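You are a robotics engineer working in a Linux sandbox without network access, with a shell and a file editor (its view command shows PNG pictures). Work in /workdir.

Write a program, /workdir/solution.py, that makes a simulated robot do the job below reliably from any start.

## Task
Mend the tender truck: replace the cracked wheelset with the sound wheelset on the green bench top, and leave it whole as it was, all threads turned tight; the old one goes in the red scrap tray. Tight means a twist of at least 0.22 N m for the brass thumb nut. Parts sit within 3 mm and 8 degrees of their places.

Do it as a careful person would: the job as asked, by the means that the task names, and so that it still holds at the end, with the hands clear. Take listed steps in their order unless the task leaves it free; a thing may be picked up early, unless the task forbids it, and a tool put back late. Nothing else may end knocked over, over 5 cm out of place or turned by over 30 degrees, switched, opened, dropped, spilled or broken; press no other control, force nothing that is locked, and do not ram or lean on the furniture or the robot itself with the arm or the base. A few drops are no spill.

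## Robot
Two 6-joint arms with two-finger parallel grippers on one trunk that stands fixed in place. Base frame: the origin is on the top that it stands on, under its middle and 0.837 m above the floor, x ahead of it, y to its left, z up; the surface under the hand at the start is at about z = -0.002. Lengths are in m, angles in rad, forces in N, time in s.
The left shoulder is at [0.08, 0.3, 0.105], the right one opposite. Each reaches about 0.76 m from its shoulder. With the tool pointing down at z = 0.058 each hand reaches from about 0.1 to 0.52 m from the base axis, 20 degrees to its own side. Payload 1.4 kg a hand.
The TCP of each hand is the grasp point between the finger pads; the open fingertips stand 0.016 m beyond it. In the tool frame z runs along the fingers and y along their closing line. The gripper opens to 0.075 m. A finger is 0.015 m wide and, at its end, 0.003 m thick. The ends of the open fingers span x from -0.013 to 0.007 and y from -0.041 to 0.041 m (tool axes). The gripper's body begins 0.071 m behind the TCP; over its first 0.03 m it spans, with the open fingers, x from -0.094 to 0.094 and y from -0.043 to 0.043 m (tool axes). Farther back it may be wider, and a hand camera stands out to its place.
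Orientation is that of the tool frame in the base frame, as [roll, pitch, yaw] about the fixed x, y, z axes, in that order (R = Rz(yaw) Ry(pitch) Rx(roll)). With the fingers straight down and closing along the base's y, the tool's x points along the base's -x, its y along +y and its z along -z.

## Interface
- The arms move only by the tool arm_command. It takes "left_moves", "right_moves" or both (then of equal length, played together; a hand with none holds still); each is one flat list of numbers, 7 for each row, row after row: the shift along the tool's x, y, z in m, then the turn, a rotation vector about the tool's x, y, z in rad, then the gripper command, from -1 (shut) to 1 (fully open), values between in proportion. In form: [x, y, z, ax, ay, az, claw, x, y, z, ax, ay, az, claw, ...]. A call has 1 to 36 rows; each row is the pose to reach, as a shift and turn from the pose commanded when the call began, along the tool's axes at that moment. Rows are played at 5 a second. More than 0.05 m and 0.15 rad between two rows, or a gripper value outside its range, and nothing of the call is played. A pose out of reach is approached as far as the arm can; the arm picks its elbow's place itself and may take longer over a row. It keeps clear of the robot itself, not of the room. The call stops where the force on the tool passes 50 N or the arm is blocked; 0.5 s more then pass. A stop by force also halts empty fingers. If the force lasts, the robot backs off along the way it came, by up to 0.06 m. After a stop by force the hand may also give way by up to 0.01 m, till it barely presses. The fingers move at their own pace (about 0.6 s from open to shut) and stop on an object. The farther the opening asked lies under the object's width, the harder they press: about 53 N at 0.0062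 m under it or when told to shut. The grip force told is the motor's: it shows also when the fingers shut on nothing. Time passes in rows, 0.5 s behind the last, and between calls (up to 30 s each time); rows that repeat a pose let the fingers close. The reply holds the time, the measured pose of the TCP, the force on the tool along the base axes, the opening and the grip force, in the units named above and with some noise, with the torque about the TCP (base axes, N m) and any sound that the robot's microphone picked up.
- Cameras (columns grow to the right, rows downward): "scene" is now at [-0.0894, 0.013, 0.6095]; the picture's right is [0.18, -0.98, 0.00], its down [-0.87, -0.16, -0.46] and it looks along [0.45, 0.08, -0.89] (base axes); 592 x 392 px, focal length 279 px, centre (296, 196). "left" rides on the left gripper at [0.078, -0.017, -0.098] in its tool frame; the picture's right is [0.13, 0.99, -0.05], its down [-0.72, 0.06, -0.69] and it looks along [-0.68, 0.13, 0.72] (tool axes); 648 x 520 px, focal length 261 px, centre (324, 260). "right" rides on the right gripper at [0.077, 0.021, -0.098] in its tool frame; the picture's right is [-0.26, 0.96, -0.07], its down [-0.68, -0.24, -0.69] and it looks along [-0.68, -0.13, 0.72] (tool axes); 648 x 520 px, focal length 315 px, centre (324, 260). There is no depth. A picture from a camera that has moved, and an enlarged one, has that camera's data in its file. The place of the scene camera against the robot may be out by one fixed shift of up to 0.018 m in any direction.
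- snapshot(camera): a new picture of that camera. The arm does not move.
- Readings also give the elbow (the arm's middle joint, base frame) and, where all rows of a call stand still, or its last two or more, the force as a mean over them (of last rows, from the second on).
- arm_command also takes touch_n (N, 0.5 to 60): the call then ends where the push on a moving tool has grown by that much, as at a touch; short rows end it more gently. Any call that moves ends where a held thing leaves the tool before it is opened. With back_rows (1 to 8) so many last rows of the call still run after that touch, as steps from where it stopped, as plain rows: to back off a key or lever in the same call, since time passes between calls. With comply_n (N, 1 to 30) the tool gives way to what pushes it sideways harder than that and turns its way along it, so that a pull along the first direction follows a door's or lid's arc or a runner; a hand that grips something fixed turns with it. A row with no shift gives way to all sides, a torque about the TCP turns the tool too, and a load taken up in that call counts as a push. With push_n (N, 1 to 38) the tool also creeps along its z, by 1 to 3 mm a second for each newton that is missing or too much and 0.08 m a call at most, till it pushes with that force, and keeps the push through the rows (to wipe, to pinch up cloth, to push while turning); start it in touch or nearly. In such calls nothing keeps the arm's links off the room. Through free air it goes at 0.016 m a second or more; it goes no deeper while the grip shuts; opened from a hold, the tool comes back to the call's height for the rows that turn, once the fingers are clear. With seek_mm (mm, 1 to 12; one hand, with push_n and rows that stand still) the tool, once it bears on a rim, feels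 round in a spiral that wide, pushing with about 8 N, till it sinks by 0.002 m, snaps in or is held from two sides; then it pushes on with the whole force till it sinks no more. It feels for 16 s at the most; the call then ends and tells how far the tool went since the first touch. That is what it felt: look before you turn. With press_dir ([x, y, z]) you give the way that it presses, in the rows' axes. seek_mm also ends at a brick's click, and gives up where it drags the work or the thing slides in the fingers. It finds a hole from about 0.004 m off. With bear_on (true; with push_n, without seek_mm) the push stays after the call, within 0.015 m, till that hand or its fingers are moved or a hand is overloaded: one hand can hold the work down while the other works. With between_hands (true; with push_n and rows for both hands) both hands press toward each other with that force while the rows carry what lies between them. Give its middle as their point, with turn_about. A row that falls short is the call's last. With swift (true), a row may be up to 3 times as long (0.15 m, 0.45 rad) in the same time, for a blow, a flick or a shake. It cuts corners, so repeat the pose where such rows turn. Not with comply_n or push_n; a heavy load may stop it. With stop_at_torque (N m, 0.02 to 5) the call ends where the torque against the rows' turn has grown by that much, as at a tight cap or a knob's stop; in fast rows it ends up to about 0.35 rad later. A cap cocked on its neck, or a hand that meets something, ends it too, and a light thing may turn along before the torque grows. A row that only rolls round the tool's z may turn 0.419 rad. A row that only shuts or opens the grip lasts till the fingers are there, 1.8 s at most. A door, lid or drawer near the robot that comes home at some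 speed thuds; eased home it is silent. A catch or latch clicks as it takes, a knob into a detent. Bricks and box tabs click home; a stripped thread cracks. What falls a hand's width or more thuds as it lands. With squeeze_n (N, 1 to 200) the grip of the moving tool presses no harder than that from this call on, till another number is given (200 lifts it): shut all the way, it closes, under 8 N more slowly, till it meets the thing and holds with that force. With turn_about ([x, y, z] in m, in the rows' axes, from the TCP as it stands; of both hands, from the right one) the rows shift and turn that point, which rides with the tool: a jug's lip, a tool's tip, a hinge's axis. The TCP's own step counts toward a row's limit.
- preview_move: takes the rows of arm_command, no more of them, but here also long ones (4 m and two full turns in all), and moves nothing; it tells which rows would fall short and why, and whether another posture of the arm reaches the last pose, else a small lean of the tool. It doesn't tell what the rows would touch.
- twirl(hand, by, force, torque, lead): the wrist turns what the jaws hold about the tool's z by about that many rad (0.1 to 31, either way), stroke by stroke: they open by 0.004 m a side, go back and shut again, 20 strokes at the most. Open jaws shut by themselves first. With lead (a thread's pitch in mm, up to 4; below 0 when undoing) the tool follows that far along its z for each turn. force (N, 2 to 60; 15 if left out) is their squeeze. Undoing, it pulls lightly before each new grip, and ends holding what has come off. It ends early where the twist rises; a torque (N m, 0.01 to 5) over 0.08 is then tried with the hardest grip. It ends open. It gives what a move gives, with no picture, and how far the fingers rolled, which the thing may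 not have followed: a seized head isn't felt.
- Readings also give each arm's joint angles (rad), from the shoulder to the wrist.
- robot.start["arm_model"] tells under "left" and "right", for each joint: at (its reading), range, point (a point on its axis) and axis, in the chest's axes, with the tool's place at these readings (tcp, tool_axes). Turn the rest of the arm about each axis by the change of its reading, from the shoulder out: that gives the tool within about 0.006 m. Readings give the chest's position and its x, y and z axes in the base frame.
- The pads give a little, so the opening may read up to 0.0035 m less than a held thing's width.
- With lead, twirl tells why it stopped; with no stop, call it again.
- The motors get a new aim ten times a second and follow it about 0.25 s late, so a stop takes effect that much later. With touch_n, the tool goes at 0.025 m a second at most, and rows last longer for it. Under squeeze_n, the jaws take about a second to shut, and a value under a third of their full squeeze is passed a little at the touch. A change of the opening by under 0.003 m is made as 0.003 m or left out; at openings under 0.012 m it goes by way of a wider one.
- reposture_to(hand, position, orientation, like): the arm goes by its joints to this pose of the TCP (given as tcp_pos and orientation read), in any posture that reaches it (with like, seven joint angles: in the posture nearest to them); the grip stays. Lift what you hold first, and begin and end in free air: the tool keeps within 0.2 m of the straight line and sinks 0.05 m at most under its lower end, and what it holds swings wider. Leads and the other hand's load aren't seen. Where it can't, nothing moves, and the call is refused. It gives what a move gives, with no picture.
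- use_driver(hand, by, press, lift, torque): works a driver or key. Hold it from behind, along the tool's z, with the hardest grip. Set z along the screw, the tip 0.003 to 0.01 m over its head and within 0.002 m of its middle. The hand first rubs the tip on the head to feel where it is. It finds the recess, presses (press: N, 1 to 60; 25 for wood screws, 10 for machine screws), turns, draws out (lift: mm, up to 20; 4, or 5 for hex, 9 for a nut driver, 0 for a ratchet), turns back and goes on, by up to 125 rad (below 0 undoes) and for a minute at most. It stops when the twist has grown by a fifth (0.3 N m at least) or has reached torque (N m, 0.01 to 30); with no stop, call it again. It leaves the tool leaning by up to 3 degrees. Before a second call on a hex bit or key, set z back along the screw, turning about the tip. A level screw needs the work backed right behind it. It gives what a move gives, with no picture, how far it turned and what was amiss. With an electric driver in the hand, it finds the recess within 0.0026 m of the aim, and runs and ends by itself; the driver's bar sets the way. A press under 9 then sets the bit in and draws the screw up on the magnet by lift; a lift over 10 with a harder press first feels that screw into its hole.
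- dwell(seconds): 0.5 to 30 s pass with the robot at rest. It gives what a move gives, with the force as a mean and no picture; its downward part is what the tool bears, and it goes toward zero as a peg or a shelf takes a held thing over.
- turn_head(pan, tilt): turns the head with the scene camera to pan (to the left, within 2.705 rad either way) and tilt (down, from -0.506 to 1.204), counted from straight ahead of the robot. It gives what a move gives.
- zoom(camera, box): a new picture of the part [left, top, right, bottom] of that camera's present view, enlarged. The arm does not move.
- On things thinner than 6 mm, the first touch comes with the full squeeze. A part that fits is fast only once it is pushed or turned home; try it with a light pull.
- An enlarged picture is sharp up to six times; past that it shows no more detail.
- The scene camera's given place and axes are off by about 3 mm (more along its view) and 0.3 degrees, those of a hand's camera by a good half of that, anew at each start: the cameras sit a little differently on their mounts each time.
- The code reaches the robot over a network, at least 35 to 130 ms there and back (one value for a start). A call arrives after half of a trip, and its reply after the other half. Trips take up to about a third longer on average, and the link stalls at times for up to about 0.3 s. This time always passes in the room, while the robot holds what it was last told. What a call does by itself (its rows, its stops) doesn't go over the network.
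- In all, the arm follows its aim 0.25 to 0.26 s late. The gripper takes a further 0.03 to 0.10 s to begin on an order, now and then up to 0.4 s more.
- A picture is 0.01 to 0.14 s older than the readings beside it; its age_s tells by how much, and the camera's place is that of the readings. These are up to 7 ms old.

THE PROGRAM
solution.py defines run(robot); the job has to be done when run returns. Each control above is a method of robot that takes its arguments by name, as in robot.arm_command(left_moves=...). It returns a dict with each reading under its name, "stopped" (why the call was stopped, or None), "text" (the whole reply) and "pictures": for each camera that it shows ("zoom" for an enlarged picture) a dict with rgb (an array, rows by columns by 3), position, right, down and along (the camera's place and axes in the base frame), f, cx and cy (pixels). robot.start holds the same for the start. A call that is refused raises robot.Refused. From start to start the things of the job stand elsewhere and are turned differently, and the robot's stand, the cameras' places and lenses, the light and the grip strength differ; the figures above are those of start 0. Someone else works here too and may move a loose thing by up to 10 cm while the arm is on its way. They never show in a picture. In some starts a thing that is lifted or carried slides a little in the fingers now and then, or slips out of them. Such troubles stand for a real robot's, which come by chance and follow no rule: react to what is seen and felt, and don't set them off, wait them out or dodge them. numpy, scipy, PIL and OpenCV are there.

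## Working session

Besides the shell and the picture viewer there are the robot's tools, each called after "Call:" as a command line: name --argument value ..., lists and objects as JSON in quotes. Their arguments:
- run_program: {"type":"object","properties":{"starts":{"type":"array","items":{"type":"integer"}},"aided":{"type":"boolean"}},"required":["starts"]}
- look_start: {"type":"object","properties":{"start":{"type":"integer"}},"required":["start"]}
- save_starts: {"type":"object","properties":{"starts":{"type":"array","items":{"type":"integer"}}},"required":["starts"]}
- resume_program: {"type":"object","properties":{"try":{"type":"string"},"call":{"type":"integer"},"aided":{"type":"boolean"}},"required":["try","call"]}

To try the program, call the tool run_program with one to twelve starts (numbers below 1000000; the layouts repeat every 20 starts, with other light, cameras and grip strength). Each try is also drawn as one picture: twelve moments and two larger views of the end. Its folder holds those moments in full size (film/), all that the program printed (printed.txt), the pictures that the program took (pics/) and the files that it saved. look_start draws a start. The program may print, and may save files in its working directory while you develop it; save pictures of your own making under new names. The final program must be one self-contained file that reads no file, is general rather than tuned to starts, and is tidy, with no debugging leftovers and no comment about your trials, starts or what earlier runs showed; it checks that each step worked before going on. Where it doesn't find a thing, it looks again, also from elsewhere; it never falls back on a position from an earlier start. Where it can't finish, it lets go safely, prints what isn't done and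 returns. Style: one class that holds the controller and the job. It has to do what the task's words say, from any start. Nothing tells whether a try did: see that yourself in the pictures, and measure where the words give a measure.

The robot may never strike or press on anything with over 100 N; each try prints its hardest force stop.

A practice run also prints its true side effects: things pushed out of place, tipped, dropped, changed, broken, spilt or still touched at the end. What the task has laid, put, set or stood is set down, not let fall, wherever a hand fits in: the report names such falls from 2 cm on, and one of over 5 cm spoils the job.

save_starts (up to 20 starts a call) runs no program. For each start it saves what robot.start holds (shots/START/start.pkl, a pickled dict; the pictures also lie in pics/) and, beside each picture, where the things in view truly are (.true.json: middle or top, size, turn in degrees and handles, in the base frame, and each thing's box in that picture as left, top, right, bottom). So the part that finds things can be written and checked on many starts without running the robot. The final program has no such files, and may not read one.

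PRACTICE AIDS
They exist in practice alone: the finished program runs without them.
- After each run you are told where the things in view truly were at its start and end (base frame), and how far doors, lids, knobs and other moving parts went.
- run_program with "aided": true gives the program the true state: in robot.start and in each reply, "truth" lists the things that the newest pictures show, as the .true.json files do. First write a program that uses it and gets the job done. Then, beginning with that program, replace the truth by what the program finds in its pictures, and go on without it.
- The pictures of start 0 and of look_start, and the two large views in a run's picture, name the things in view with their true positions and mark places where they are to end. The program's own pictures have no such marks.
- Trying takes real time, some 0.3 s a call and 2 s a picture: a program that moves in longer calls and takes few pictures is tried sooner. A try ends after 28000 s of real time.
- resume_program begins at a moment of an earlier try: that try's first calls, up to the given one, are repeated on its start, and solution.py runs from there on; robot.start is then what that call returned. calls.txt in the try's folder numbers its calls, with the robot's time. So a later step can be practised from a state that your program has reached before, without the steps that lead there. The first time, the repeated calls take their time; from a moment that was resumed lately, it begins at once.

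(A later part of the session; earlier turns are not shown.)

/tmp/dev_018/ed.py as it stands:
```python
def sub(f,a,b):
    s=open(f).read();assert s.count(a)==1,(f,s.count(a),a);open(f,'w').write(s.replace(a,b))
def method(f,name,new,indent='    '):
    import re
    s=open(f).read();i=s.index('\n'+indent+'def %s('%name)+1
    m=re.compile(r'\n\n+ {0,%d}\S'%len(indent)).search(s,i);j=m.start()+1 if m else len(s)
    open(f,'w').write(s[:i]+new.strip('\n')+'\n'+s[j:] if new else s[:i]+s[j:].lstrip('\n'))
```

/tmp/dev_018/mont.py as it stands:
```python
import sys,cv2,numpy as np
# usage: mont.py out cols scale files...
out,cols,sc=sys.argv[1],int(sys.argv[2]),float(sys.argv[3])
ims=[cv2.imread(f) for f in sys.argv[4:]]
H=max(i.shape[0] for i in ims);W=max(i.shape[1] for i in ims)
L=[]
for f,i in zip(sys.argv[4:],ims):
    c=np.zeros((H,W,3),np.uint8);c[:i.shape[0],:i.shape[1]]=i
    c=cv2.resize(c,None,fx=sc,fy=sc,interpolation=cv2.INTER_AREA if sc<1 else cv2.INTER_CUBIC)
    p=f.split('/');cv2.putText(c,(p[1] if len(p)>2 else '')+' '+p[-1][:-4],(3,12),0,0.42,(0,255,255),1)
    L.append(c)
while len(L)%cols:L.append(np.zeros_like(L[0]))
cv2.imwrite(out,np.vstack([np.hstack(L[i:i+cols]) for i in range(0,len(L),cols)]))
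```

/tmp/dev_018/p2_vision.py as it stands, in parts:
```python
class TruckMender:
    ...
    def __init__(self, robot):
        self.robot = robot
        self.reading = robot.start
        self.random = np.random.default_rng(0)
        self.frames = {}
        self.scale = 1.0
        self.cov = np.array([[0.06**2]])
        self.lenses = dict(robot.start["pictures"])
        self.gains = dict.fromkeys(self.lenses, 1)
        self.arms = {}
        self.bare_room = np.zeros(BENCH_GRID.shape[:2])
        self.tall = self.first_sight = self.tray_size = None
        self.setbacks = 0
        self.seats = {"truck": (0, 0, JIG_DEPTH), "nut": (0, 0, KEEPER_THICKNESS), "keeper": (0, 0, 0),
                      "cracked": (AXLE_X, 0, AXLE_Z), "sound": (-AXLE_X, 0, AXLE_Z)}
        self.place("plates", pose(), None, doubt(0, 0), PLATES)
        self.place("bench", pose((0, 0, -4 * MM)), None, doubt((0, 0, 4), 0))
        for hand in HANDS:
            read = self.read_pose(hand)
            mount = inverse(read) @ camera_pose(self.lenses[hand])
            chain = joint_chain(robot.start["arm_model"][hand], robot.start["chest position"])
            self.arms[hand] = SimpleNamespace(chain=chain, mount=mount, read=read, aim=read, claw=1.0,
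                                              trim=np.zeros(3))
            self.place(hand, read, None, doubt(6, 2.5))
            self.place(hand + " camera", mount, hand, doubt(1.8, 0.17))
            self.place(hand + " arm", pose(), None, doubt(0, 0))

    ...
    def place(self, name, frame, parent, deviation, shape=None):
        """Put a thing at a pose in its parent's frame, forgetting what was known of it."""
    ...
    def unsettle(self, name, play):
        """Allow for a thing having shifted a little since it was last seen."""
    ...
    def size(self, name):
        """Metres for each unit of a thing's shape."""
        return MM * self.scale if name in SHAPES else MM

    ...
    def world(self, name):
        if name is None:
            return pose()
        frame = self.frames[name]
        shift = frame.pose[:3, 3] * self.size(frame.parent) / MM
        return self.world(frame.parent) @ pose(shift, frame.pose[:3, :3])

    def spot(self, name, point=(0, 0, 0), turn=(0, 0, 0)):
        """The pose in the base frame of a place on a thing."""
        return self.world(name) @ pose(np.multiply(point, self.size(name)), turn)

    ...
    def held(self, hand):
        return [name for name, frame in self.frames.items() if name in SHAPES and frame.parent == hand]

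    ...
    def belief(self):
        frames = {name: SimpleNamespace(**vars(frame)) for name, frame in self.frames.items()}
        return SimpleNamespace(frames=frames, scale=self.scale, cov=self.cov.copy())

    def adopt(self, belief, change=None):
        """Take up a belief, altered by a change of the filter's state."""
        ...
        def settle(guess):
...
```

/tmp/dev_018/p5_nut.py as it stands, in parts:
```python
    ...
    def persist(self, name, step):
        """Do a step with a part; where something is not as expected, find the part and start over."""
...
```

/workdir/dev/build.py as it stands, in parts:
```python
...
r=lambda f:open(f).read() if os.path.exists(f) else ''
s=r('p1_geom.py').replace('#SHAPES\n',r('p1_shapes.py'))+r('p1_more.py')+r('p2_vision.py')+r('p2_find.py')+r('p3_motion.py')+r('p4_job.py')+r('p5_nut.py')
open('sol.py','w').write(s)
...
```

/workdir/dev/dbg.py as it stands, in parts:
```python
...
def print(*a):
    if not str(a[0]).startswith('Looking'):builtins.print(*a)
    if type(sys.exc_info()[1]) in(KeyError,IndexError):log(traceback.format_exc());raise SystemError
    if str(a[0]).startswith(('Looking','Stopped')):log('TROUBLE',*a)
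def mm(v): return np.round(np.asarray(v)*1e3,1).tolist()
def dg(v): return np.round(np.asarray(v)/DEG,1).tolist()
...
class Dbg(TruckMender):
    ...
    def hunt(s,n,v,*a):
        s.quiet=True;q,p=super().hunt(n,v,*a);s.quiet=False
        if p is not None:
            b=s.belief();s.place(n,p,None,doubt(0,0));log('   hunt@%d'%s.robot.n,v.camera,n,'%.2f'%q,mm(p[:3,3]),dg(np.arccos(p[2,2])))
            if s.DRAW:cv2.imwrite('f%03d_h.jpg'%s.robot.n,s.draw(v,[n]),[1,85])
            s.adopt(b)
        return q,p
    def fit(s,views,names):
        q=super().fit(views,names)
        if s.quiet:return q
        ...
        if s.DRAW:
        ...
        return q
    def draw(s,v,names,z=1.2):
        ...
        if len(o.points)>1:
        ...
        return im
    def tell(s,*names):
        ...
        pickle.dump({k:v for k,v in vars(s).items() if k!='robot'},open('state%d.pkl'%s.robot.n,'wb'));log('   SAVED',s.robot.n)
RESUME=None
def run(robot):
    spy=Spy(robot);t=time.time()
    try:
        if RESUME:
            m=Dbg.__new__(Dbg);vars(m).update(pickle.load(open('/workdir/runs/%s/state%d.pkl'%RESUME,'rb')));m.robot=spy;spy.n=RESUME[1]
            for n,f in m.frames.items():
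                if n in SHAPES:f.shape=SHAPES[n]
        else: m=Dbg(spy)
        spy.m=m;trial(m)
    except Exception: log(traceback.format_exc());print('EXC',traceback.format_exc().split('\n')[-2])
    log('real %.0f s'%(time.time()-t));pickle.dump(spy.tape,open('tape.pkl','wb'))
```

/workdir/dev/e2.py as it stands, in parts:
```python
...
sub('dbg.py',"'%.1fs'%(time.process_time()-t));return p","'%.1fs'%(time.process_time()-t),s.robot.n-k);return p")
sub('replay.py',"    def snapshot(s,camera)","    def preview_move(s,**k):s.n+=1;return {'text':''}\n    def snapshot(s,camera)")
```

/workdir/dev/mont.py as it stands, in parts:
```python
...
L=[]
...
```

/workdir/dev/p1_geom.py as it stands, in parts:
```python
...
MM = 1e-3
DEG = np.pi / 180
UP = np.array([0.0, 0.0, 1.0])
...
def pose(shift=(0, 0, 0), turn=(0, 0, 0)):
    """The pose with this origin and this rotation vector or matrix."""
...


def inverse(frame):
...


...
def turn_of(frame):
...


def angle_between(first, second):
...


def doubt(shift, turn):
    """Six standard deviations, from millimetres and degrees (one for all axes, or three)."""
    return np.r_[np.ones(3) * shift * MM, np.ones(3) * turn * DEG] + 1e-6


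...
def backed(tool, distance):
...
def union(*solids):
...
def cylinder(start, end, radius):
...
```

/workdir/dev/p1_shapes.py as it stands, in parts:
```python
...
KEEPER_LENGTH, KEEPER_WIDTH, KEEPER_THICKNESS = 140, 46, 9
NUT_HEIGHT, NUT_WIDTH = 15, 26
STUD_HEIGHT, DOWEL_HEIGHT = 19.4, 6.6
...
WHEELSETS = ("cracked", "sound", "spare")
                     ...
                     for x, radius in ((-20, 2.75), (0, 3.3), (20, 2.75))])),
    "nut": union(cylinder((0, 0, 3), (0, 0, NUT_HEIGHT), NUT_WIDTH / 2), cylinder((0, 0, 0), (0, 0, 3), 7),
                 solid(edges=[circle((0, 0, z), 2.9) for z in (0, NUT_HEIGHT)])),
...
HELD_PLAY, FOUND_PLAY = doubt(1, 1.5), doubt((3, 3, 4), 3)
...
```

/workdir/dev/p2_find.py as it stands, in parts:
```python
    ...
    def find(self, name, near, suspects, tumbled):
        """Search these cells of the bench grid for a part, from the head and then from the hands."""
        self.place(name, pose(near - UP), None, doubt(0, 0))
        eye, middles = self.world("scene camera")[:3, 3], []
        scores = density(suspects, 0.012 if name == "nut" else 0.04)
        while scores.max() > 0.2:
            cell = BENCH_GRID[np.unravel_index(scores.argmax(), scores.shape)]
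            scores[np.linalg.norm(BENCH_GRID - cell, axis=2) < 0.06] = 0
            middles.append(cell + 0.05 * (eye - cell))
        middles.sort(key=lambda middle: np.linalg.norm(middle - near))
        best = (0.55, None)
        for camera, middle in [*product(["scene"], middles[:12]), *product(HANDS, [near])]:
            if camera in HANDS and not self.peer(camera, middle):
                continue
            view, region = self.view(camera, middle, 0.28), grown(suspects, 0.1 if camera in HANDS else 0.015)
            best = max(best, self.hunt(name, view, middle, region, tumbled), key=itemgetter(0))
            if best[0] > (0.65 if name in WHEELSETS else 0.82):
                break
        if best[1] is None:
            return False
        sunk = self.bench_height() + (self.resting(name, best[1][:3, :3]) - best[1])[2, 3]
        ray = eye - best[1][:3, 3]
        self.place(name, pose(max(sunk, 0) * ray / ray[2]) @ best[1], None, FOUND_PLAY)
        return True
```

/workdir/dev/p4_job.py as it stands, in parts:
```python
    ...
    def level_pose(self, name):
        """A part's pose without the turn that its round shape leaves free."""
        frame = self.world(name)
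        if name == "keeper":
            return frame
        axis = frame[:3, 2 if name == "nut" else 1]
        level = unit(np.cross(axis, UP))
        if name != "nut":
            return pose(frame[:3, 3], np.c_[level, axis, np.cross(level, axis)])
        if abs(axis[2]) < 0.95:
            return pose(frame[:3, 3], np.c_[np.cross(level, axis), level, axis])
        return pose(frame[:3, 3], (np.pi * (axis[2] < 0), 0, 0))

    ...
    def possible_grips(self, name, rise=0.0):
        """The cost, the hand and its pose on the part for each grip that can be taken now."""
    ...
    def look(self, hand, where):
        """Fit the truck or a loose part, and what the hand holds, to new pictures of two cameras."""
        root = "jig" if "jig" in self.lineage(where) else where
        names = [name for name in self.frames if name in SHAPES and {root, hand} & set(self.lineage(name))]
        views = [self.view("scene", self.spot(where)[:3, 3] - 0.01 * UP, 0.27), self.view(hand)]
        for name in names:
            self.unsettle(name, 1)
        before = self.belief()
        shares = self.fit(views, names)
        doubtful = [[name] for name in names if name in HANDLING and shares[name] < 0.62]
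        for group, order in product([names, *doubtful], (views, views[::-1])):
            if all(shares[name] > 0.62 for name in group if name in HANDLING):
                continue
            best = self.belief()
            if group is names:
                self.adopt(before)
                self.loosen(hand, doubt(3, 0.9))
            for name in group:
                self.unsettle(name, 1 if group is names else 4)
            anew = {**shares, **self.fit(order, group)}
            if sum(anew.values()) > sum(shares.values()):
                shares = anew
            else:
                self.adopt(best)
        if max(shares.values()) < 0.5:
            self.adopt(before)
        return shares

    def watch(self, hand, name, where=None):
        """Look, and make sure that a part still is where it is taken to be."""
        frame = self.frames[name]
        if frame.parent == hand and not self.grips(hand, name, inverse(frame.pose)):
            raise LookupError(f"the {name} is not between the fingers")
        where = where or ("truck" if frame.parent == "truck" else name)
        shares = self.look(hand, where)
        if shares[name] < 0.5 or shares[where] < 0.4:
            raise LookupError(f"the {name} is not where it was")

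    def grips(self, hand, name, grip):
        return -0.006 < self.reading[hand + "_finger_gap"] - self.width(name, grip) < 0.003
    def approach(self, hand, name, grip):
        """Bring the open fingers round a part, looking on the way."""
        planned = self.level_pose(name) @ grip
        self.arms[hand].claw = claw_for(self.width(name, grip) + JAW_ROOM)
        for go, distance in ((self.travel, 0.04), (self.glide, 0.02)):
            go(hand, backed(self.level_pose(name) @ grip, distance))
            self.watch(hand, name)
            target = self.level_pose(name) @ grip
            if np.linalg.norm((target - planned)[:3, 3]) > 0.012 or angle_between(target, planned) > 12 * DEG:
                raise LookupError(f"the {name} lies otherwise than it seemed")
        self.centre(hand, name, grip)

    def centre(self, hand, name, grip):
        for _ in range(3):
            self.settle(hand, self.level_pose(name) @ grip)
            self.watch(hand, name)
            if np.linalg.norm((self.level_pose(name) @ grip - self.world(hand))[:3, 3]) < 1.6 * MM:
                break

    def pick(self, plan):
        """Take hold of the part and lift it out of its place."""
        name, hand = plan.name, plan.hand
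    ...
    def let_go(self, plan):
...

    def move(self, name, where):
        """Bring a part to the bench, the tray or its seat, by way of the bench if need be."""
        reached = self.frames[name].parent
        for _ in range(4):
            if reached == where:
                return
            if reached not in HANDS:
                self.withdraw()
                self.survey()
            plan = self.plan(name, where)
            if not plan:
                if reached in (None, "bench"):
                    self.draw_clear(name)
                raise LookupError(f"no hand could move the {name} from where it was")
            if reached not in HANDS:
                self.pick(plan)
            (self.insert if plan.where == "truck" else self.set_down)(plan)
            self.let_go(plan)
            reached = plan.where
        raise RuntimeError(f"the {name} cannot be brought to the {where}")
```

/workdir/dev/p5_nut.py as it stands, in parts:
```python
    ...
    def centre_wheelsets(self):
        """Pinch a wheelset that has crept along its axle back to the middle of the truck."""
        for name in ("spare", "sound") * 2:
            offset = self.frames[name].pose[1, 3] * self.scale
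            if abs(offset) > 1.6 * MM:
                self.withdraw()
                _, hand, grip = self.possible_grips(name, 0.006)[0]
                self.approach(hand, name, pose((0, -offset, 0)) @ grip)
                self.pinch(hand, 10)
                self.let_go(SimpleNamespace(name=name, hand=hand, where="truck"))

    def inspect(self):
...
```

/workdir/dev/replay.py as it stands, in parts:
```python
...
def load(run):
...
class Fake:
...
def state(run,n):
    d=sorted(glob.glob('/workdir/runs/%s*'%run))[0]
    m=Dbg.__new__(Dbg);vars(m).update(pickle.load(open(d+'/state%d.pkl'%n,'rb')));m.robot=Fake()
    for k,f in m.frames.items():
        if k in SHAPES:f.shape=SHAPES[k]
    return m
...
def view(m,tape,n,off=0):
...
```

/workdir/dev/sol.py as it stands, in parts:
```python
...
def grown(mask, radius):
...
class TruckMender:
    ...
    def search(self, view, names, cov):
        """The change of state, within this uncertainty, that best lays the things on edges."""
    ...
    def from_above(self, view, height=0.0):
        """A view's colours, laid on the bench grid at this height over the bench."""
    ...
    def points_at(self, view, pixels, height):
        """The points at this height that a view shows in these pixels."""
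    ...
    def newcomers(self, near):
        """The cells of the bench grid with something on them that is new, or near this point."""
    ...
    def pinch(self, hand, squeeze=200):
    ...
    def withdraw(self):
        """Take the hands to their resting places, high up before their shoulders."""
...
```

```bash
cd /workdir/runs; python3 - <<'E'
import glob,re,numpy as np
out=[];nut=[]
for f in sorted(glob.glob('01[78]_start*/out.txt')):
    anchor={};truck=False;mx=(0,0);lo={}
    for l in open(f):
        if 'fit@' in l: truck='jig=' in l;n=l.split()[0];q=dict(re.findall(r'(\w+)=([\d.]+)',l))
        m=re.search(r'(\w+) in (left|right).*hand err \[(.*?)\]',l)
        if m:
            e=np.array(eval(m[3]))
            if truck:anchor[m[2]]=e
            elif m[2] in anchor:mx=max(mx,(round(float(np.linalg.norm(e-anchor[m[2]])),1),int(n[4:])))
            if m[1] in q:lo[m[1]]=min(lo.get(m[1],(1,)),(float(q[m[1]]),n[4:]))
    print(f[:11],mx,' '.join('%s %.2f@%s'%(k[:3],*v) for k,v in lo.items()))
E
cd 017_start2; python3 /workdir/dev/mont.py /tmp/a.png 2 0.9 f324_0s.jpg f324_1r.jpg
```

```text
017_start10 (9.2, 241) kee 0.92@21 nut 0.73@441 cra 0.69@215 spa 0.67@252
017_start12 (6.3, 259) kee 0.91@186 nut 0.76@345 cra 0.73@233 spa 0.66@259
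017_start13 (7.7, 240) kee 0.91@178 nut 0.78@323 cra 0.73@204 spa 0.72@240
017_start14 (6.0, 251) kee 0.92@21 nut 0.72@26 cra 0.64@227 spa 0.66@262 sou 0.71@481
017_start15 (12.6, 219) kee 0.78@262 nut 0.71@341 cra 0.72@204 spa 0.70@233 sou 0.76@510
017_start16 (1.0, 157) kee 0.93@162 nut 0.79@127
017_start18 (42.6, 311) kee 0.93@185 nut 0.30@311 cra 0.65@232 spa 0.67@268 sou 0.69@507
017_start2/ (8.1, 240) kee 0.90@171 nut 0.10@344 cra 0.65@232 spa 0.66@243
017_start6/ (4.4, 268) kee 0.91@17 nut 0.73@337 cra 0.69@206 spa 0.66@242 sou 0.71@438
017_start7/ (6.3, 232) kee 0.89@294 nut 0.70@160 cra 0.74@211 spa 0.69@246 sou 0.72@449
017_start8/ (13.4, 242) kee 0.89@306 nut 0.75@29 cra 0.72@242 spa 0.60@250
017_start9/ (5.2, 233) kee 0.81@283 nut 0.77@170 cra 0.70@212 spa 0.70@241
018_start17 (48.0, 316) nut 0.67@511 kee 0.41@316 cra 0.69@225 spa 0.68@256
018_start19 (21.2, 740) nut 0.62@728 kee 0.31@418 cra 0.68@254 spa 0.71@386
018_start2/ (7.3, 289) nut 0.73@496 kee 0.89@200 cra 0.65@263 spa 0.66@514
018_start20 (5.2, 277) nut 0.76@26 kee 0.94@199 cra 0.71@230 spa 0.71@285
018_start21 (11.3, 285) nut 0.80@125 kee 0.90@179 cra 0.67@216 spa 0.70@250
018_start23 (60.9, 231) nut 0.73@504 kee 0.70@231 cra 0.66@292 spa 0.67@334
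018_start24 (10.7, 370) nut 0.64@166 kee 0.90@418 cra 0.63@269 spa 0.65@379
018_start25 (26.8, 286) nut 0.63@177 kee 0.92@194 cra 0.70@229 spa 0.65@292 sou 0.21@656
018_start28 (13.0, 276) nut 0.74@346 kee 0.88@241 cra 0.73@252 spa 0.64@281
018_start31 (12.3, 236) nut 0.73@146 kee 0.91@166 cra 0.68@205 spa 0.67@242
018_start33 (8.3, 228) nut 0.79@32 kee 0.91@169 cra 0.74@196 spa 0.71@228
018_start36 (6.2, 238) nut 0.79@125 kee 0.33@301
```

View /tmp/a.png

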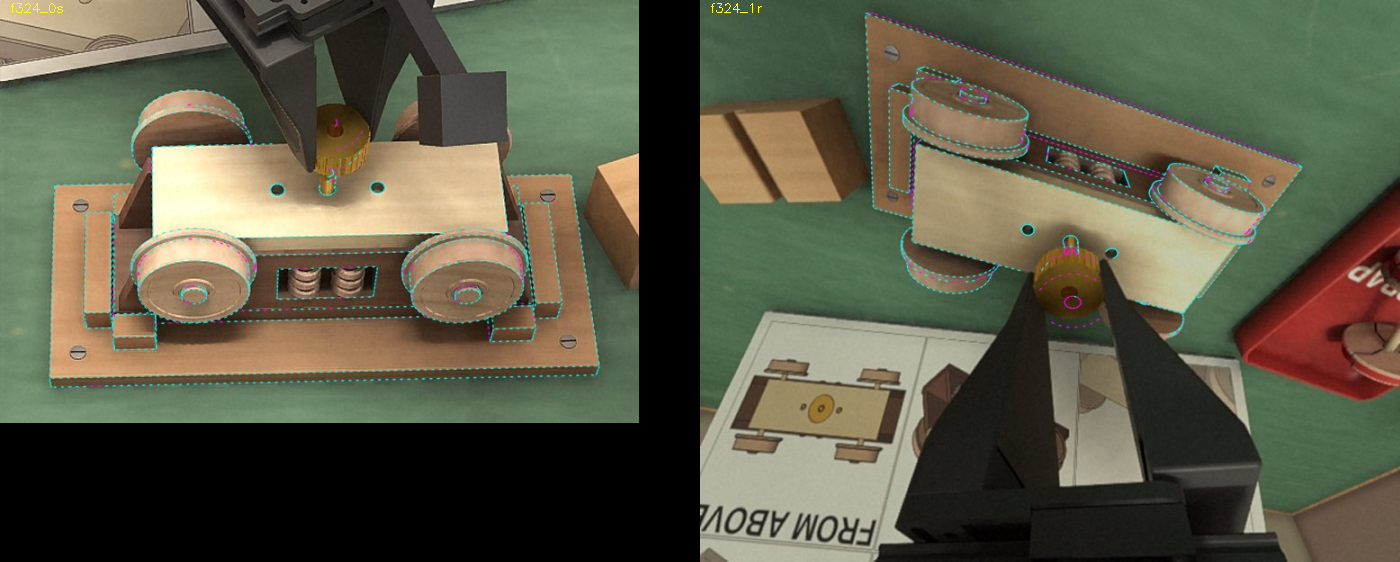

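```bash
cd /workdir/dev && cat > e4.py <<'E'
from ed import *
sub('p2_vision.py','trim=np.zeros(3))','trim=np.zeros(3), error=np.zeros(3))')
sub('p4_job.py','''        if max(shares.values()) < 0.5:
            self.adopt(before)
        return shares
''','''        if max(shares.values()) < 0.5:
            self.adopt(before)
        self.anchor(hand, root)
        return shares

    def anchor(self, hand, seen):
        """Note a hand's error at the fixed jig; one far from that means that a loose part has moved."""
        arm = self.arms[hand]
        drift = (self.world(hand) - arm.read)[:3, 3] - arm.error
        if seen == "jig":
            arm.error = arm.error + drift
        elif np.linalg.norm(drift) > 0.016:
            for name in {hand, seen} - set(self.held(hand)):
                self.place(name, pose(-drift) @ self.world(name), None, FOUND_PLAY)
''')
method('p4_job.py','centre','''
    def centre(self, hand, name, grip):
        for tolerance in (1.6, 1.6, 3, 4):
            self.settle(hand, self.level_pose(name) @ grip)
            self.watch(hand, name)
            if np.linalg.norm((self.level_pose(name) @ grip - self.world(hand))[:3, 3]) < tolerance * MM:
                return
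        raise LookupError(f"the fingers do not get round the {name}")
''')
sub('dbg.py',"            for n,f in m.frames.items():","            upgrade(m)\n            for n,f in m.frames.items():")
sub('dbg.py',"RESUME=None","""def upgrade(m):
    for h,a in m.arms.items():
        if not hasattr(a,'error'):a.error=(m.world(h)-a.read)[:3,3]
    for k in('bare_room','tall','first_sight'):
        v=getattr(m,k,None)
        if v is not None and len(v)==280:setattr(m,k,np.concatenate([v[:40][::-1],v]))
RESUME=None""")
sub('replay.py',"m.robot=Fake()\n","m.robot=Fake();upgrade(m)\n")
E
python3 e4.py; python3 build.py
cat > t14.py <<'E'
exec(open('/workdir/dev/replay.py').read())
Dbg.DRAW=False;log=lambda *a:None;ims=[]
for s,st,name,calls in ((25,151,'nut',[157]),(2,146,'nut',[152]),(19,158,'nut',[164]),(19,741,'nut',[747]),(36,149,'nut',[155]),(24,156,'nut',[162]),(25,273,'spare',[279,282]),(19,337,'spare',[342,346]),(25,350,'keeper',[356,358]),(23,241,'keeper',[247,249]),(23,197,'keeper',[203]),(31,306,'keeper',[312]),(28,210,'keeper',[216]),(36,287,'keeper',[293,296,297]),(36,301,'keeper',[306,307,309])):
  run='018_start%d'%s;T=load(run)
  for n in calls:
    m=state(run,st);last=m.world(name)[:3,3];m.place(name,pose(-UP),None,doubt(0,0));m.first_sight=m.from_above(view(m,T,10));view(m,T,calls[0]-1);S=m.newcomers(last)
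    v=view(m,T,n);mid=m.points_at(v,np.array([296.,196]),.03)
    t=time.time();q,b=m.hunt(name,v,mid,grown(S,.015),True);m.place(name,b if q else pose(),None,FOUND_PLAY);W=m.spot(name,(0,0,4.5));x=''
    if name=='nut':
        for F in [m.spot(name,(0,0,9),u)@pose(-9*m.size(name)*UP) for u in((0,0,0),(np.pi,0,0))]:
            B=m.belief();m.place(name,F,None,FOUND_PLAY*.5);x+=' up%.1f:%.2f'%(F[2,2],m.fit([v],[name])[name]);m.adopt(B)
    print(s,n,name,'%.2f %.0fs'%(q,time.time()-t),mm(W[:3,3]),dg(np.arccos(W[2,2])),[(t['centre'],t['tilt']) for t in m.robot.truth if ' '+name in t['name'] and 'centre' in t],x,flush=True)
    ims.append(m.draw(v,[name],.75))
ims=[cv2.resize(i,(370,245)) for i in ims[:1]+ims[6:]]
while len(ims)%4:ims.append(ims[0]*0)
cv2.imwrite('/tmp/a.png',np.vstack([np.hstack(ims[i:i+4]) for i in range(0,len(ims),4)]))
E
OMP_NUM_THREADS=1 timeout 570 python3 t14.py
```

```text
Traceback (most recent call last):
  File "/workdir/dev/t14.py", line 12, in <module>
    print(s,n,name,'%.2f %.0fs'%(q,time.time()-t),mm(W[:3,3]),dg(np.arccos(W[2,2])),[(t['centre'],t['tilt']) for t in m.robot.truth if ' '+name in t['name'] and 'centre' in t],x,flush=True)
    ~~~~~^^^^^^^^^^^^^^^^^^^^^^^^^^^^^^^^^^^^^^^^^^^^^^^^^^^^^^^^^^^^^^^^^^^^^^^^^^^^^^^^^^^^^^^^^^^^^^^^^^^^^^^^^^^^^^^^^^^^^^^^^^^^^^^^^^^^^^^^^^^^^^^^^^^^^^^^^^^^^^^^^^^^^^^^^^^^^^^^^^^^
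TypeError: print() got an unexpected keyword argument 'flush'
```

View /tmp/a.png

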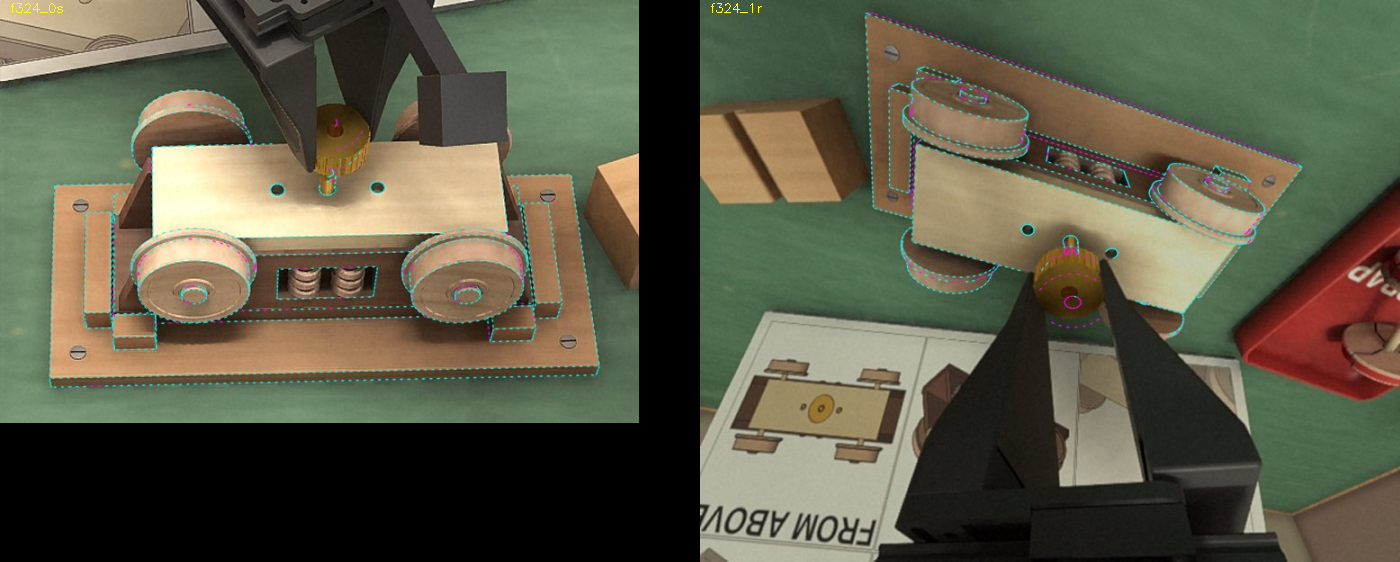

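```bash
cd /workdir/dev && sed -i 's/,flush=True//' t14.py && OMP_NUM_THREADS=1 timeout 570 python3 -u t14.py
```

```text
25 157 nut 0.85 11s [140.2, -18.1, -1.4] 2.3 [([0.139, -0.018, 0.007], 180)]  up1.0:0.85 up-1.0:0.76
2 152 nut 0.92 12s [241.2, -29.9, -1.0] 2.1 [([0.238, -0.03, 0.006], 0)]  up1.0:0.93 up-1.0:0.56
19 164 nut 0.96 11s [215.0, -49.1, -0.5] 2.4 [([0.216, -0.049, -0.001], 0)]  up1.0:0.96 up-1.0:0.59
19 747 nut 0.93 11s [203.8, 23.8, 2.8] 2.2 [([0.206, 0.024, -0.001], 0)]  up1.0:0.94 up-1.0:0.55
36 155 nut 0.92 11s [172.7, -39.8, -1.1] 1.7 [([0.171, -0.04, 0.004], 0)]  up1.0:0.92 up-1.0:0.56
24 162 nut 0.97 11s [243.1, -25.2, 71.7] 30.6 [([0.242, -0.025, 0.07], 21)]  up0.9:0.97 up-0.9:0.61
25 279 spare 0.55 20s [286.5, -38.0, 67.7] 31.7 [] 
25 282 spare 0.29 15s [274.5, 69.9, 82.5] 31.3 [] 
19 342 spare 0.32 15s [300.3, -68.1, 72.9] 141.8 [] 
19 346 spare 0.30 16s [294.9, -6.1, 78.2] 31.1 [] 
25 356 keeper 0.38 9s [203.5, -24.5, 17.0] 23.6 [([0.137, -0.053, 0.004], 0)] 
25 358 keeper 0.25 9s [226.9, 9.0, 109.6] 165.9 [([0.137, -0.053, 0.004], 0)] 
23 247 keeper 0.82 20s [106.7, -66.4, -15.1] 12.1 [([0.102, -0.067, -0.004], 0)] 
23 249 keeper 0.86 17s [106.8, -66.4, -14.5] 15.9 [([0.102, -0.067, -0.004], 0)] 
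23 203 keeper 0.85 20s [232.7, -97.9, 6.4] 167.9 [([0.235, -0.099, 0.001], 12)] 
31 312 keeper 0.92 20s [181.4, 35.7, 6.3] 5.9 [([0.182, 0.036, 0.003], 6)] 
28 216 keeper 0.99 17s [299.1, -65.8, 15.6] 9.5 [([0.299, -0.066, 0.015], 9)] 
36 293 keeper 0.63 17s [164.3, -170.4, 79.0] 60.9 [([0.192, -0.112, 0.024], 101)] 
36 296 keeper 0.33 8s [242.6, -118.0, 69.1] 59.8 [([0.192, -0.112, 0.024], 101)] 
36 297 keeper 0.65 15s [214.9, -105.3, 59.8] 25.7 [([0.192, -0.112, 0.024], 101)] 
36 306 keeper 0.61 18s [171.2, -167.2, 13.4] 36.6 [([0.192, -0.112, 0.024], 101)] 
36 307 keeper 0.67 16s [189.1, -94.5, 110.9] 31.5 [([0.192, -0.112, 0.024], 101)] 
36 309 keeper 0.29 8s [248.6, -111.9, 50.0] 43.7 [([0.192, -0.112, 0.024], 101)] 
```

View /tmp/a.png

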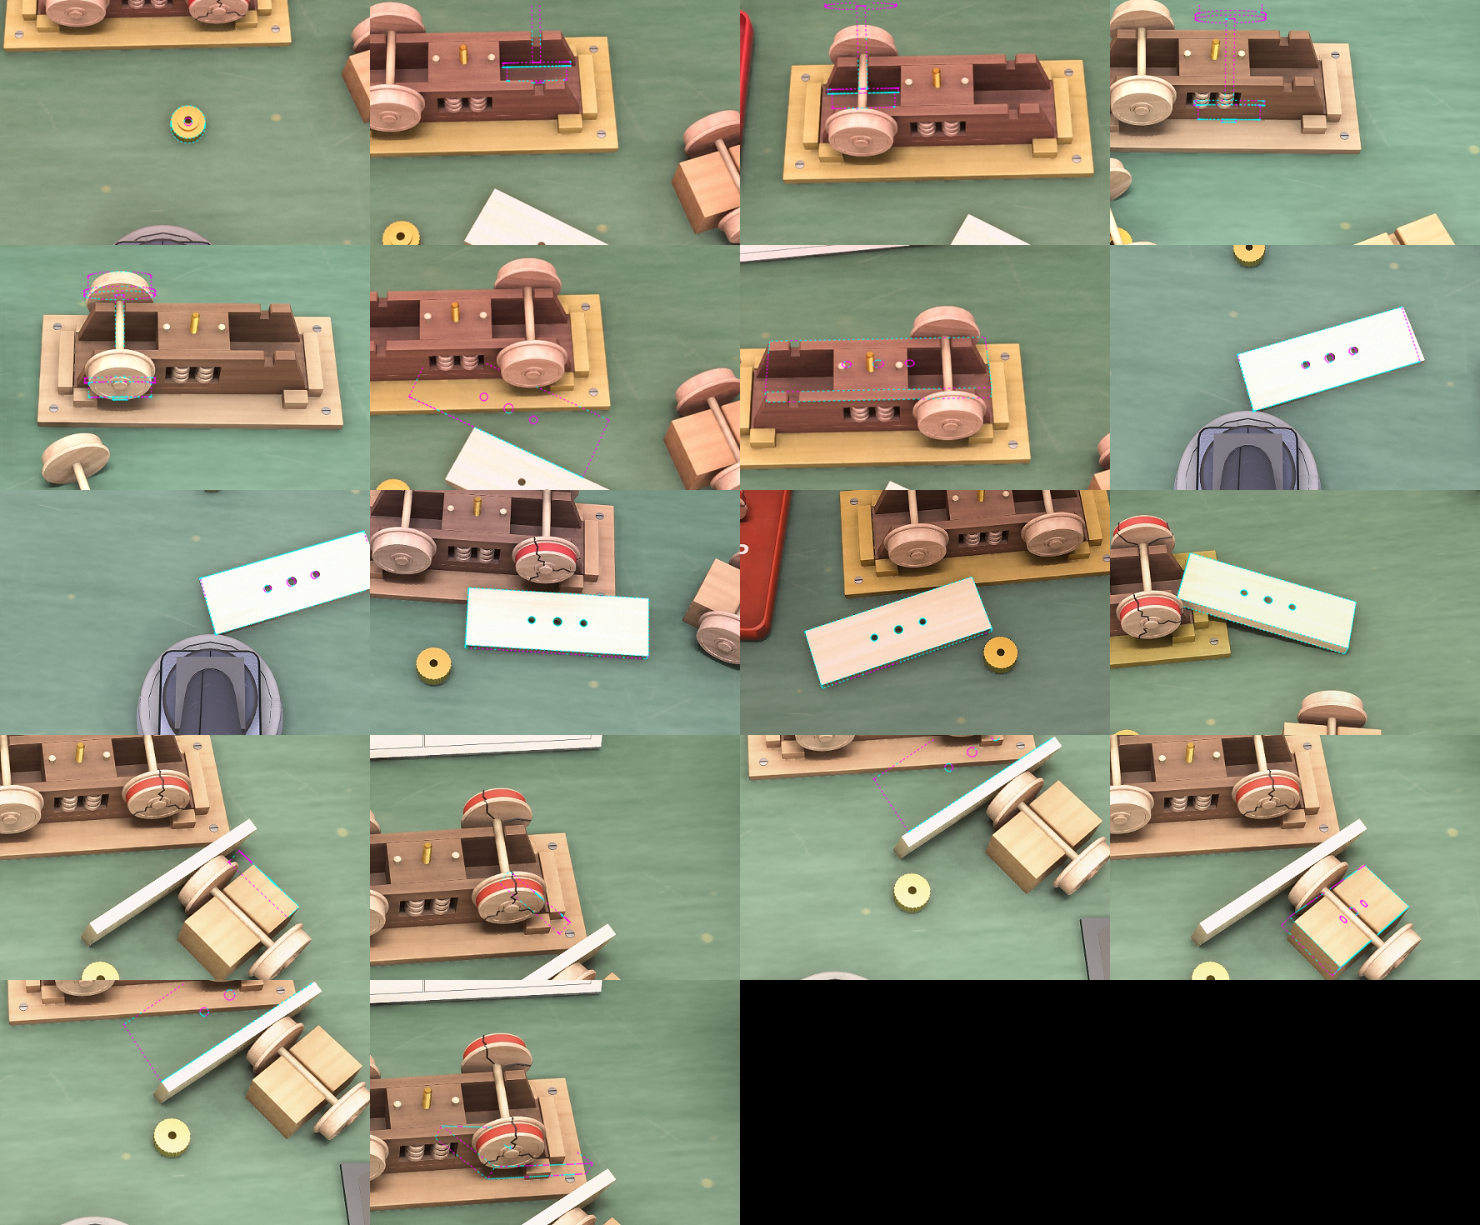

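```bash
cd /workdir/runs; awk '/SAVED 219/{p=1} p' 018_start23/out.txt | head -50 | sed 's/arm_c //; s/, / /g; s/ F \[.*//' | cut -c1-170 | grep -v "in truck"; grep -o "s=1.*\|s=0.9[0-9][0-9][0-9]$" 018_start23/out.txt | uniq | awk 'NR%8==1' | tr '\n' ' '; grep "scale" 018_start23/out.txt
```

```text
   SAVED 219
220 383s l n1 aim[170.9 -49.8 61.8] {'squeeze_n': 200} at [173.9 -49.2 58.0]
221 390s l n32 aim[274.7 321.3 180.8]  at [274.3 320.5 178.7]
   fit@222 scene keeper=0.35 s=1.0193
   hunt@224 scene keeper 0.99 [162.0 -15.0 4.7] 18.1
REGAINED None
STEP keeper bench
PLAN keeper bench right tips [0.0 0.0 2.7] head -180.0 tilt 8.0 goal [390.0 -240.0 -3.3] -94.1 0.6s
226 418s r n28 aim[149.2 -9.9 61.7]  at [148.9 -9.4 64.0]
   fit@228 scene+right keeper=0.78 s=1.0193
    keeper in right [7.7 43.5 53.9] [-13.1 1.3 177.9] hand err [32.5 13.7 3.6] [2.0 -1.0 -3.9]
229 420s r n4 aim[115.7 -27.6 37.4]  at [119.6 -25.9 40.1]
   fit@231 scene+right keeper=0.28 s=1.0190
   fit@231 scene+right keeper=0.27 s=1.0191
   fit@231 right+scene keeper=0.70 s=1.0194
    keeper in right [5.3 29.6 35.9] [-13.8 -0.0 177.4] hand err [49.3 21.5 5.0] [1.8 -0.6 -4.8]
232 423s r n11 aim[98.6 -38.6 16.1]  at [119.6 -26.1 40.2]
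   fit@234 scene+right keeper=0.71 s=1.0193
    keeper in right [5.5 29.7 36.1] [-13.7 1.7 177.3] hand err [49.0 21.5 5.2] [1.9 -1.0 -4.8]
235 424s r n12 aim[96.7 -42.4 13.2]  at [119.6 -26.1 40.2]
   fit@237 scene+right keeper=0.71 s=1.0193
    keeper in right [5.3 29.8 36.2] [-13.7 3.3 177.2] hand err [48.8 21.4 5.4] [2.0 -1.3 -4.8]
238 425s r n12 aim[97.0 -42.1 13.1]  at [119.6 -26.1 40.2]
   fit@240 scene+right keeper=0.73 s=1.0193
    keeper in right [5.4 29.9 36.3] [-13.7 4.6 177.1] hand err [48.6 21.3 5.5] [2.1 -1.5 -4.8]
241 427s r n1 aim[119.6 -26.1 40.2] {'squeeze_n': 200} at [119.5 -27.0 39.8]
TROUBLE Looking again: the fingers missed the keeper.
   SAVED 241
242 428s r n1 aim[119.6 -26.1 40.2] {'squeeze_n': 200} at [119.2 -26.8 39.9]
243 434s r n29 aim[219.2 -339.4 175.4]  at [218.5 -340.6 172.5]
   fit@244 scene keeper=0.35 s=1.0193
   fit@245 scene keeper=0.02 s=1.0193
   hunt@247 scene keeper 0.81 [107.7 -66.2 -19.7] 12.0
   hunt@248 scene keeper 0.82 [108.0 -66.2 -21.3] 11.9
   hunt@249 scene keeper 0.87 [105.5 -66.4 -10.3] 164.0
REGAINED None
STEP keeper bench
PLAN keeper bench left tips [0.0 0.0 2.7] head 0.0 tilt 8.0 goal [150.0 105.0 -3.3] -94.1 0.5s
251 502s l n34 aim[89.4 -54.2 62.0]  at [91.4 -56.0 61.2]
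   fit@253 scene+left keeper=0.83 s=1.0194
    keeper in left [2.5 -4.5 65.2] [14.1 12.3 -0.3] hand err [-17.0 -1.9 6.8] [0.6 -10.3 -0.0]
254 504s l n3 aim[109.6 -57.5 37.0]  at [111.3 -57.9 36.6]
s=1.0000 s=1.0214 s=1.0211 s=1.0200 s=1.0191 s=1.0191 s=1.0192 s=1.0194 s=1.0197 s=1.0192     truck in truck [0.0, 0.0, 0.0] [0.0, 0.0, 0.0] | true [0.307, -0.033, 0.034] -94.0 0 err [-1.5, -0.3, 4.1] scale 1.0210 true 1.0284 bench -3.8 [-0.008]
```

```bash
cd /workdir/dev && cat > e5.py <<'E'
from ed import *
sub('p2_vision.py','error=np.zeros(3))','error=pose())')
sub('p1_geom.py','''def doubt(shift, turn):''','''def differ(first, second, shift, turn):
    """Whether two poses are more than so many millimetres or degrees apart."""
    return np.linalg.norm((first - second)[:3, 3]) > shift * MM or angle_between(first, second) > turn * DEG


def doubt(shift, turn):''')
method('p4_job.py','anchor','''
    def anchor(self, hand, seen):
        """Note a hand's error at the fixed jig; one far from that means that a loose part has moved."""
        arm, seeming = self.arms[hand], self.world(hand)
        if seen == "jig":
            arm.error = pose((seeming - arm.read)[:3, 3], turn_of(seeming @ inverse(arm.read)))
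        usual = pose((arm.read + arm.error)[:3, 3], turn_of(arm.error @ arm.read))
        if differ(seeming, usual, 16, 7):
            for name in {hand, seen} - set(self.held(hand)):
                self.place(name, usual @ inverse(seeming) @ self.world(name), None, FOUND_PLAY)
''')
sub('p4_job.py','''            target = self.level_pose(name) @ grip
            if np.linalg.norm((target - planned)[:3, 3]) > 0.012 or angle_between(target, planned) > 12 * DEG:
''','''            if differ(self.level_pose(name) @ grip, planned, 12, 12):
''')
sub('p2_find.py','''            best = max(best, self.hunt(name, view, middle, region, tumbled), key=itemgetter(0))
''','''            best = max(best, *[self.hunt(name, view, middle, region, anyhow) for anyhow in {False, tumbled}],
                       key=itemgetter(0))
''')
method('p4_job.py','shows','''
    def showing(self, name):
        """What share of a part the head's camera sees where it is taken to be."""
        before = self.belief()
        self.unsettle(name, 2 if self.frames[name].parent == "truck" else 0.5)
        share = self.fit([self.view("scene", self.world(name)[:3, 3], 0.27)], [name])[name]
        self.adopt(before)
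        return share

    def shows(self, name):
        return self.showing(name) > (0.6 if name in WHEELSETS else 0.7)

    def orient(self, name, last):
        """Settle which way round a found part lies: the nut by its collar, the keeper nearly as it was."""
        def merit(frame):
            self.place(name, frame, None, FOUND_PLAY)
            if name == "nut":
                return self.showing(name) - 0.11 * frame[2, 2]
            return 4 * (frame[2, 2] > 0) - angle_between(frame, last)

        middle = KEEPER_THICKNESS / 2 if name == "keeper" else (COLLAR_HEIGHT + NUT_HEIGHT) / 2
        alike = [backed(self.spot(name, middle * UP, turn), middle * self.size(name))
                 for turn in np.pi * np.eye(4, 3)]
        self.place(name, max(alike, key=merit), None, FOUND_PLAY)
''')
s=open('p4_job.py').read();i=s.index('        if name == "keeper":\n            middle = self.spot');j=s.index('\n    def move(')
open('p4_job.py','w').write(s[:i]+'        if name not in WHEELSETS:\n            self.orient(name, last)\n'+s[j:])
sub('p1_shapes.py','NUT_HEIGHT, NUT_WIDTH = 15, 26','NUT_HEIGHT, NUT_WIDTH, COLLAR_HEIGHT = 15, 26, 3')
sub('p1_shapes.py','''union(cylinder((0, 0, 3), (0, 0, NUT_HEIGHT), NUT_WIDTH / 2), cylinder((0, 0, 0), (0, 0, 3), 7),''','''union(cylinder(COLLAR_HEIGHT * UP, NUT_HEIGHT * UP, NUT_WIDTH / 2),
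                 cylinder((0, 0, 0), COLLAR_HEIGHT * UP, 7),''')
sub('p5_nut.py','''                _, hand, grip = self.possible_grips(name, 0.006)[0]
                self.approach(hand, name, pose((0, -offset, 0)) @ grip)
                self.pinch(hand, 10)
                self.let_go(SimpleNamespace(name=name, hand=hand, where="truck"))
''','''                for _, hand, grip in self.possible_grips(name, 0.006)[:1]:
                    self.approach(hand, name, pose((0, -offset, 0)) @ grip)
                    self.pinch(hand, 10)
                    self.let_go(SimpleNamespace(name=name, hand=hand, where="truck"))
''')
E
python3 e5.py
cat > x9.py <<'E'
RESUME=('018_start21',293)
def trial(m):
    first=[1]
    def step():
        if first:first.pop();raise LookupError('resume')
        m.move('keeper','truck')
    m.persist('keeper',step);m.withdraw();m.view('scene');m.tell('keeper')
E
cat > b.sh <<'E'
#!/bin/bash
# brief log: b.sh RUN [from-pattern] [width]
cat /workdir/runs/$1*/out.txt | awk -v p="${2:-.}" '$0~p{f=1} f' | grep -vE " in (left|right) |SAVED" | sed 's/arm_c //; s/, / /g; s/^ *//; s/scene+//; s/ s=.*//; s/ q \[[^]]*\] */ /; s/squeeze_n/sq/; s/stop_at_torque/T/; s/ Tz [^ ]*//; s/ in truck//' | cut -c1-${3:-150}
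E
chmod +x b.sh; python3 build.py dbg.py x9.py
```

```text
(no output)
```

Call:
resume_program --try "018_start21" --call 293 --aided true

```text
start 21: the program ran to its end; ended at 450 s after 12 calls; force stops 0; side effects: the hand isn't clear of tt kept; tt keeper was dropped, not set down; picture: runs/021_start21/film.png
truly, at the start (base frame, m): sound wheelset middle [0.285, 0.011, 0.046], turned -92.0 degrees; sound wheelset middle [0.177, -0.231, 0.024], turned -71.0 degrees; maple keeper plate middle [0.283, -0.043, 0.055], turned -92.0 degrees; brass thumb nut middle [0.283, -0.043, 0.067], turned -92.0 degrees; cracked wheelset middle [0.281, -0.096, 0.046], turned -92.0 degrees; red scrap tray top [0.294, 0.16, -0.001], turned -93.0 degrees; tender truck leaflet middle [0.499, -0.14, 0.122], turned -93.0 degrees; round smokebox front middle [0.288, -0.427, 0.016], turned -80.0 degrees; red scrap tray middle [0.294, 0.16, 0.008], turned -93.0 degrees; notched wheelset holder middle [0.178, -0.231, 0.012], turned -71.0 degrees; walnut tender truck middle [0.283, -0.043, 0.036], turned -92.0 degrees; brass bell middle [0.161, -0.466, 0.02], turned -92.0 degrees; tall oak dome middle [0.159, -0.517, 0.024], turned -92.0 degrees; long dowel-hole holder middle [0.158, -0.539, 0.003], turned -92.0 degrees; red headlamp middle [0.157, -0.568, 0.019], turned -2.0 degrees; banded locomotive boiler middle [0.284, -0.655, 0.047], turned -92.0 degrees
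truly, at the end (base frame, m): sound wheelset middle [0.285, 0.01, 0.046], turned -92.0 degrees; sound wheelset middle [0.283, -0.096, 0.046], turned -92.0 degrees; maple keeper plate middle [0.205, 0.019, 0.0], turned -92.0 degrees; brass thumb nut middle [0.168, -0.035, 0.003], turned 154.0 degrees; cracked wheelset middle [0.293, 0.156, 0.024], turned -94.0 degrees; red scrap tray top [0.294, 0.16, -0.001], turned -93.0 degrees; walnut tender truck middle [0.284, -0.043, 0.036], turned -92.0 degrees; red scrap tray middle [0.294, 0.16, 0.008], turned -93.0 degrees; notched wheelset holder middle [0.178, -0.231, 0.012], turned -71.0 degrees; round smokebox front middle [0.288, -0.427, 0.016], turned -80.0 degrees; brass bell middle [0.161, -0.466, 0.02], turned -92.0 degrees; tall oak dome middle [0.159, -0.517, 0.024], turned -92.0 degrees; tender truck leaflet middle [0.499, -0.14, 0.122], turned -93.0 degrees; long dowel-hole holder middle [0.158, -0.539, 0.003], turned -92.0 degrees; banded locomotive boiler middle [0.284, -0.655, 0.047], turned -92.0 degrees
EXC ValueError: operands could not be broadcast together with shapes (4,4) (3,)
```

```bash
cd /workdir/dev && ./b.sh 021 | head -70
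```

```text
TROUBLE Looking again: resume.
294 416s r n1 aim[204.3 29.3 104.6] {'sq': 200} at [202.9 30.4 103.6] F [-0.7 1.2 0.1] gap 16.1 0.0 
295 422s r n28 aim[261.8 -304.4 185.7]  at [259.7 -304.2 185.4] F [-1.2 1.2 -1.8] gap 16.1 0.1 
fit@296 scene keeper=0.38
fit@297 scene keeper=0.53
hunt@299 scene keeper 0.95 [204.9 19.3 -3.0] 0.1
hunt@299 scene keeper 0.95 [205.0 19.3 -3.2] 0.0
REGAINED None
keeper [-60.4 -81.7 -55.3] [-0.1 -0.0 0.2] | true [0.205 0.019 0.0] -92.0 0 err [-0.5 0.3 2.3]
STEP keeper truck
PLAN none keeper
303 450s l n27 aim[204.6 8.4 59.8]  at [205.2 7.1 62.2] F [0.2 -0.2 1.8] gap 14.2 0.0 
fit@305 left keeper=0.97
keeper [-60.3 -81.6 -55.4] [-0.0 -0.2 0.1] | true [0.205 0.019 0.0] -92.0 0 err [-0.4 0.2 2.2]
Traceback (most recent call last):
File "solution.py" line 1794 in run
spy.m=m;trial(m)
~~~~~^^^
File "solution.py" line 1805 in trial
m.persist('keeper',step);m.withdraw();m.view('scene');m.tell('keeper')
~~~~~~~~~^^^^^^^^^^^^^^^
File "solution.py" line 1651 in persist
return step()
File "solution.py" line 1804 in step
m.move('keeper','truck')
~~~~~~^^^^^^^^^^^^^^^^^^
File "solution.py" line 1771 in move
log('STEP',n,w);super().move(n,w);s.save()
~~~~~~~~~~~~^^^^^
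File "solution.py" line 1511 in move
self.draw_clear(name)
~~~~~~~~~~~~~~~^^^^^^
File "solution.py" line 1441 in draw_clear
self.watch(hand name)
~~~~~~~~~~^^^^^^^^^^^^
File "solution.py" line 1759 in watch
try: super().watch(h,n,w)
~~~~~~~~~~~~~^^^^^^^
File "solution.py" line 1308 in watch
shares = self.look(hand where)
File "solution.py" line 1289 in look
self.anchor(hand root)
~~~~~~~~~~~^^^^^^^^^^^^
File "solution.py" line 1297 in anchor
usual = pose((arm.read + arm.error)[:3 3] turn_of(arm.error @ arm.read))
~~~~~~~~~^~~~~~~~~~~
ValueError: operands could not be broadcast together with shapes (4,4) (3,) 

real 39 s
```

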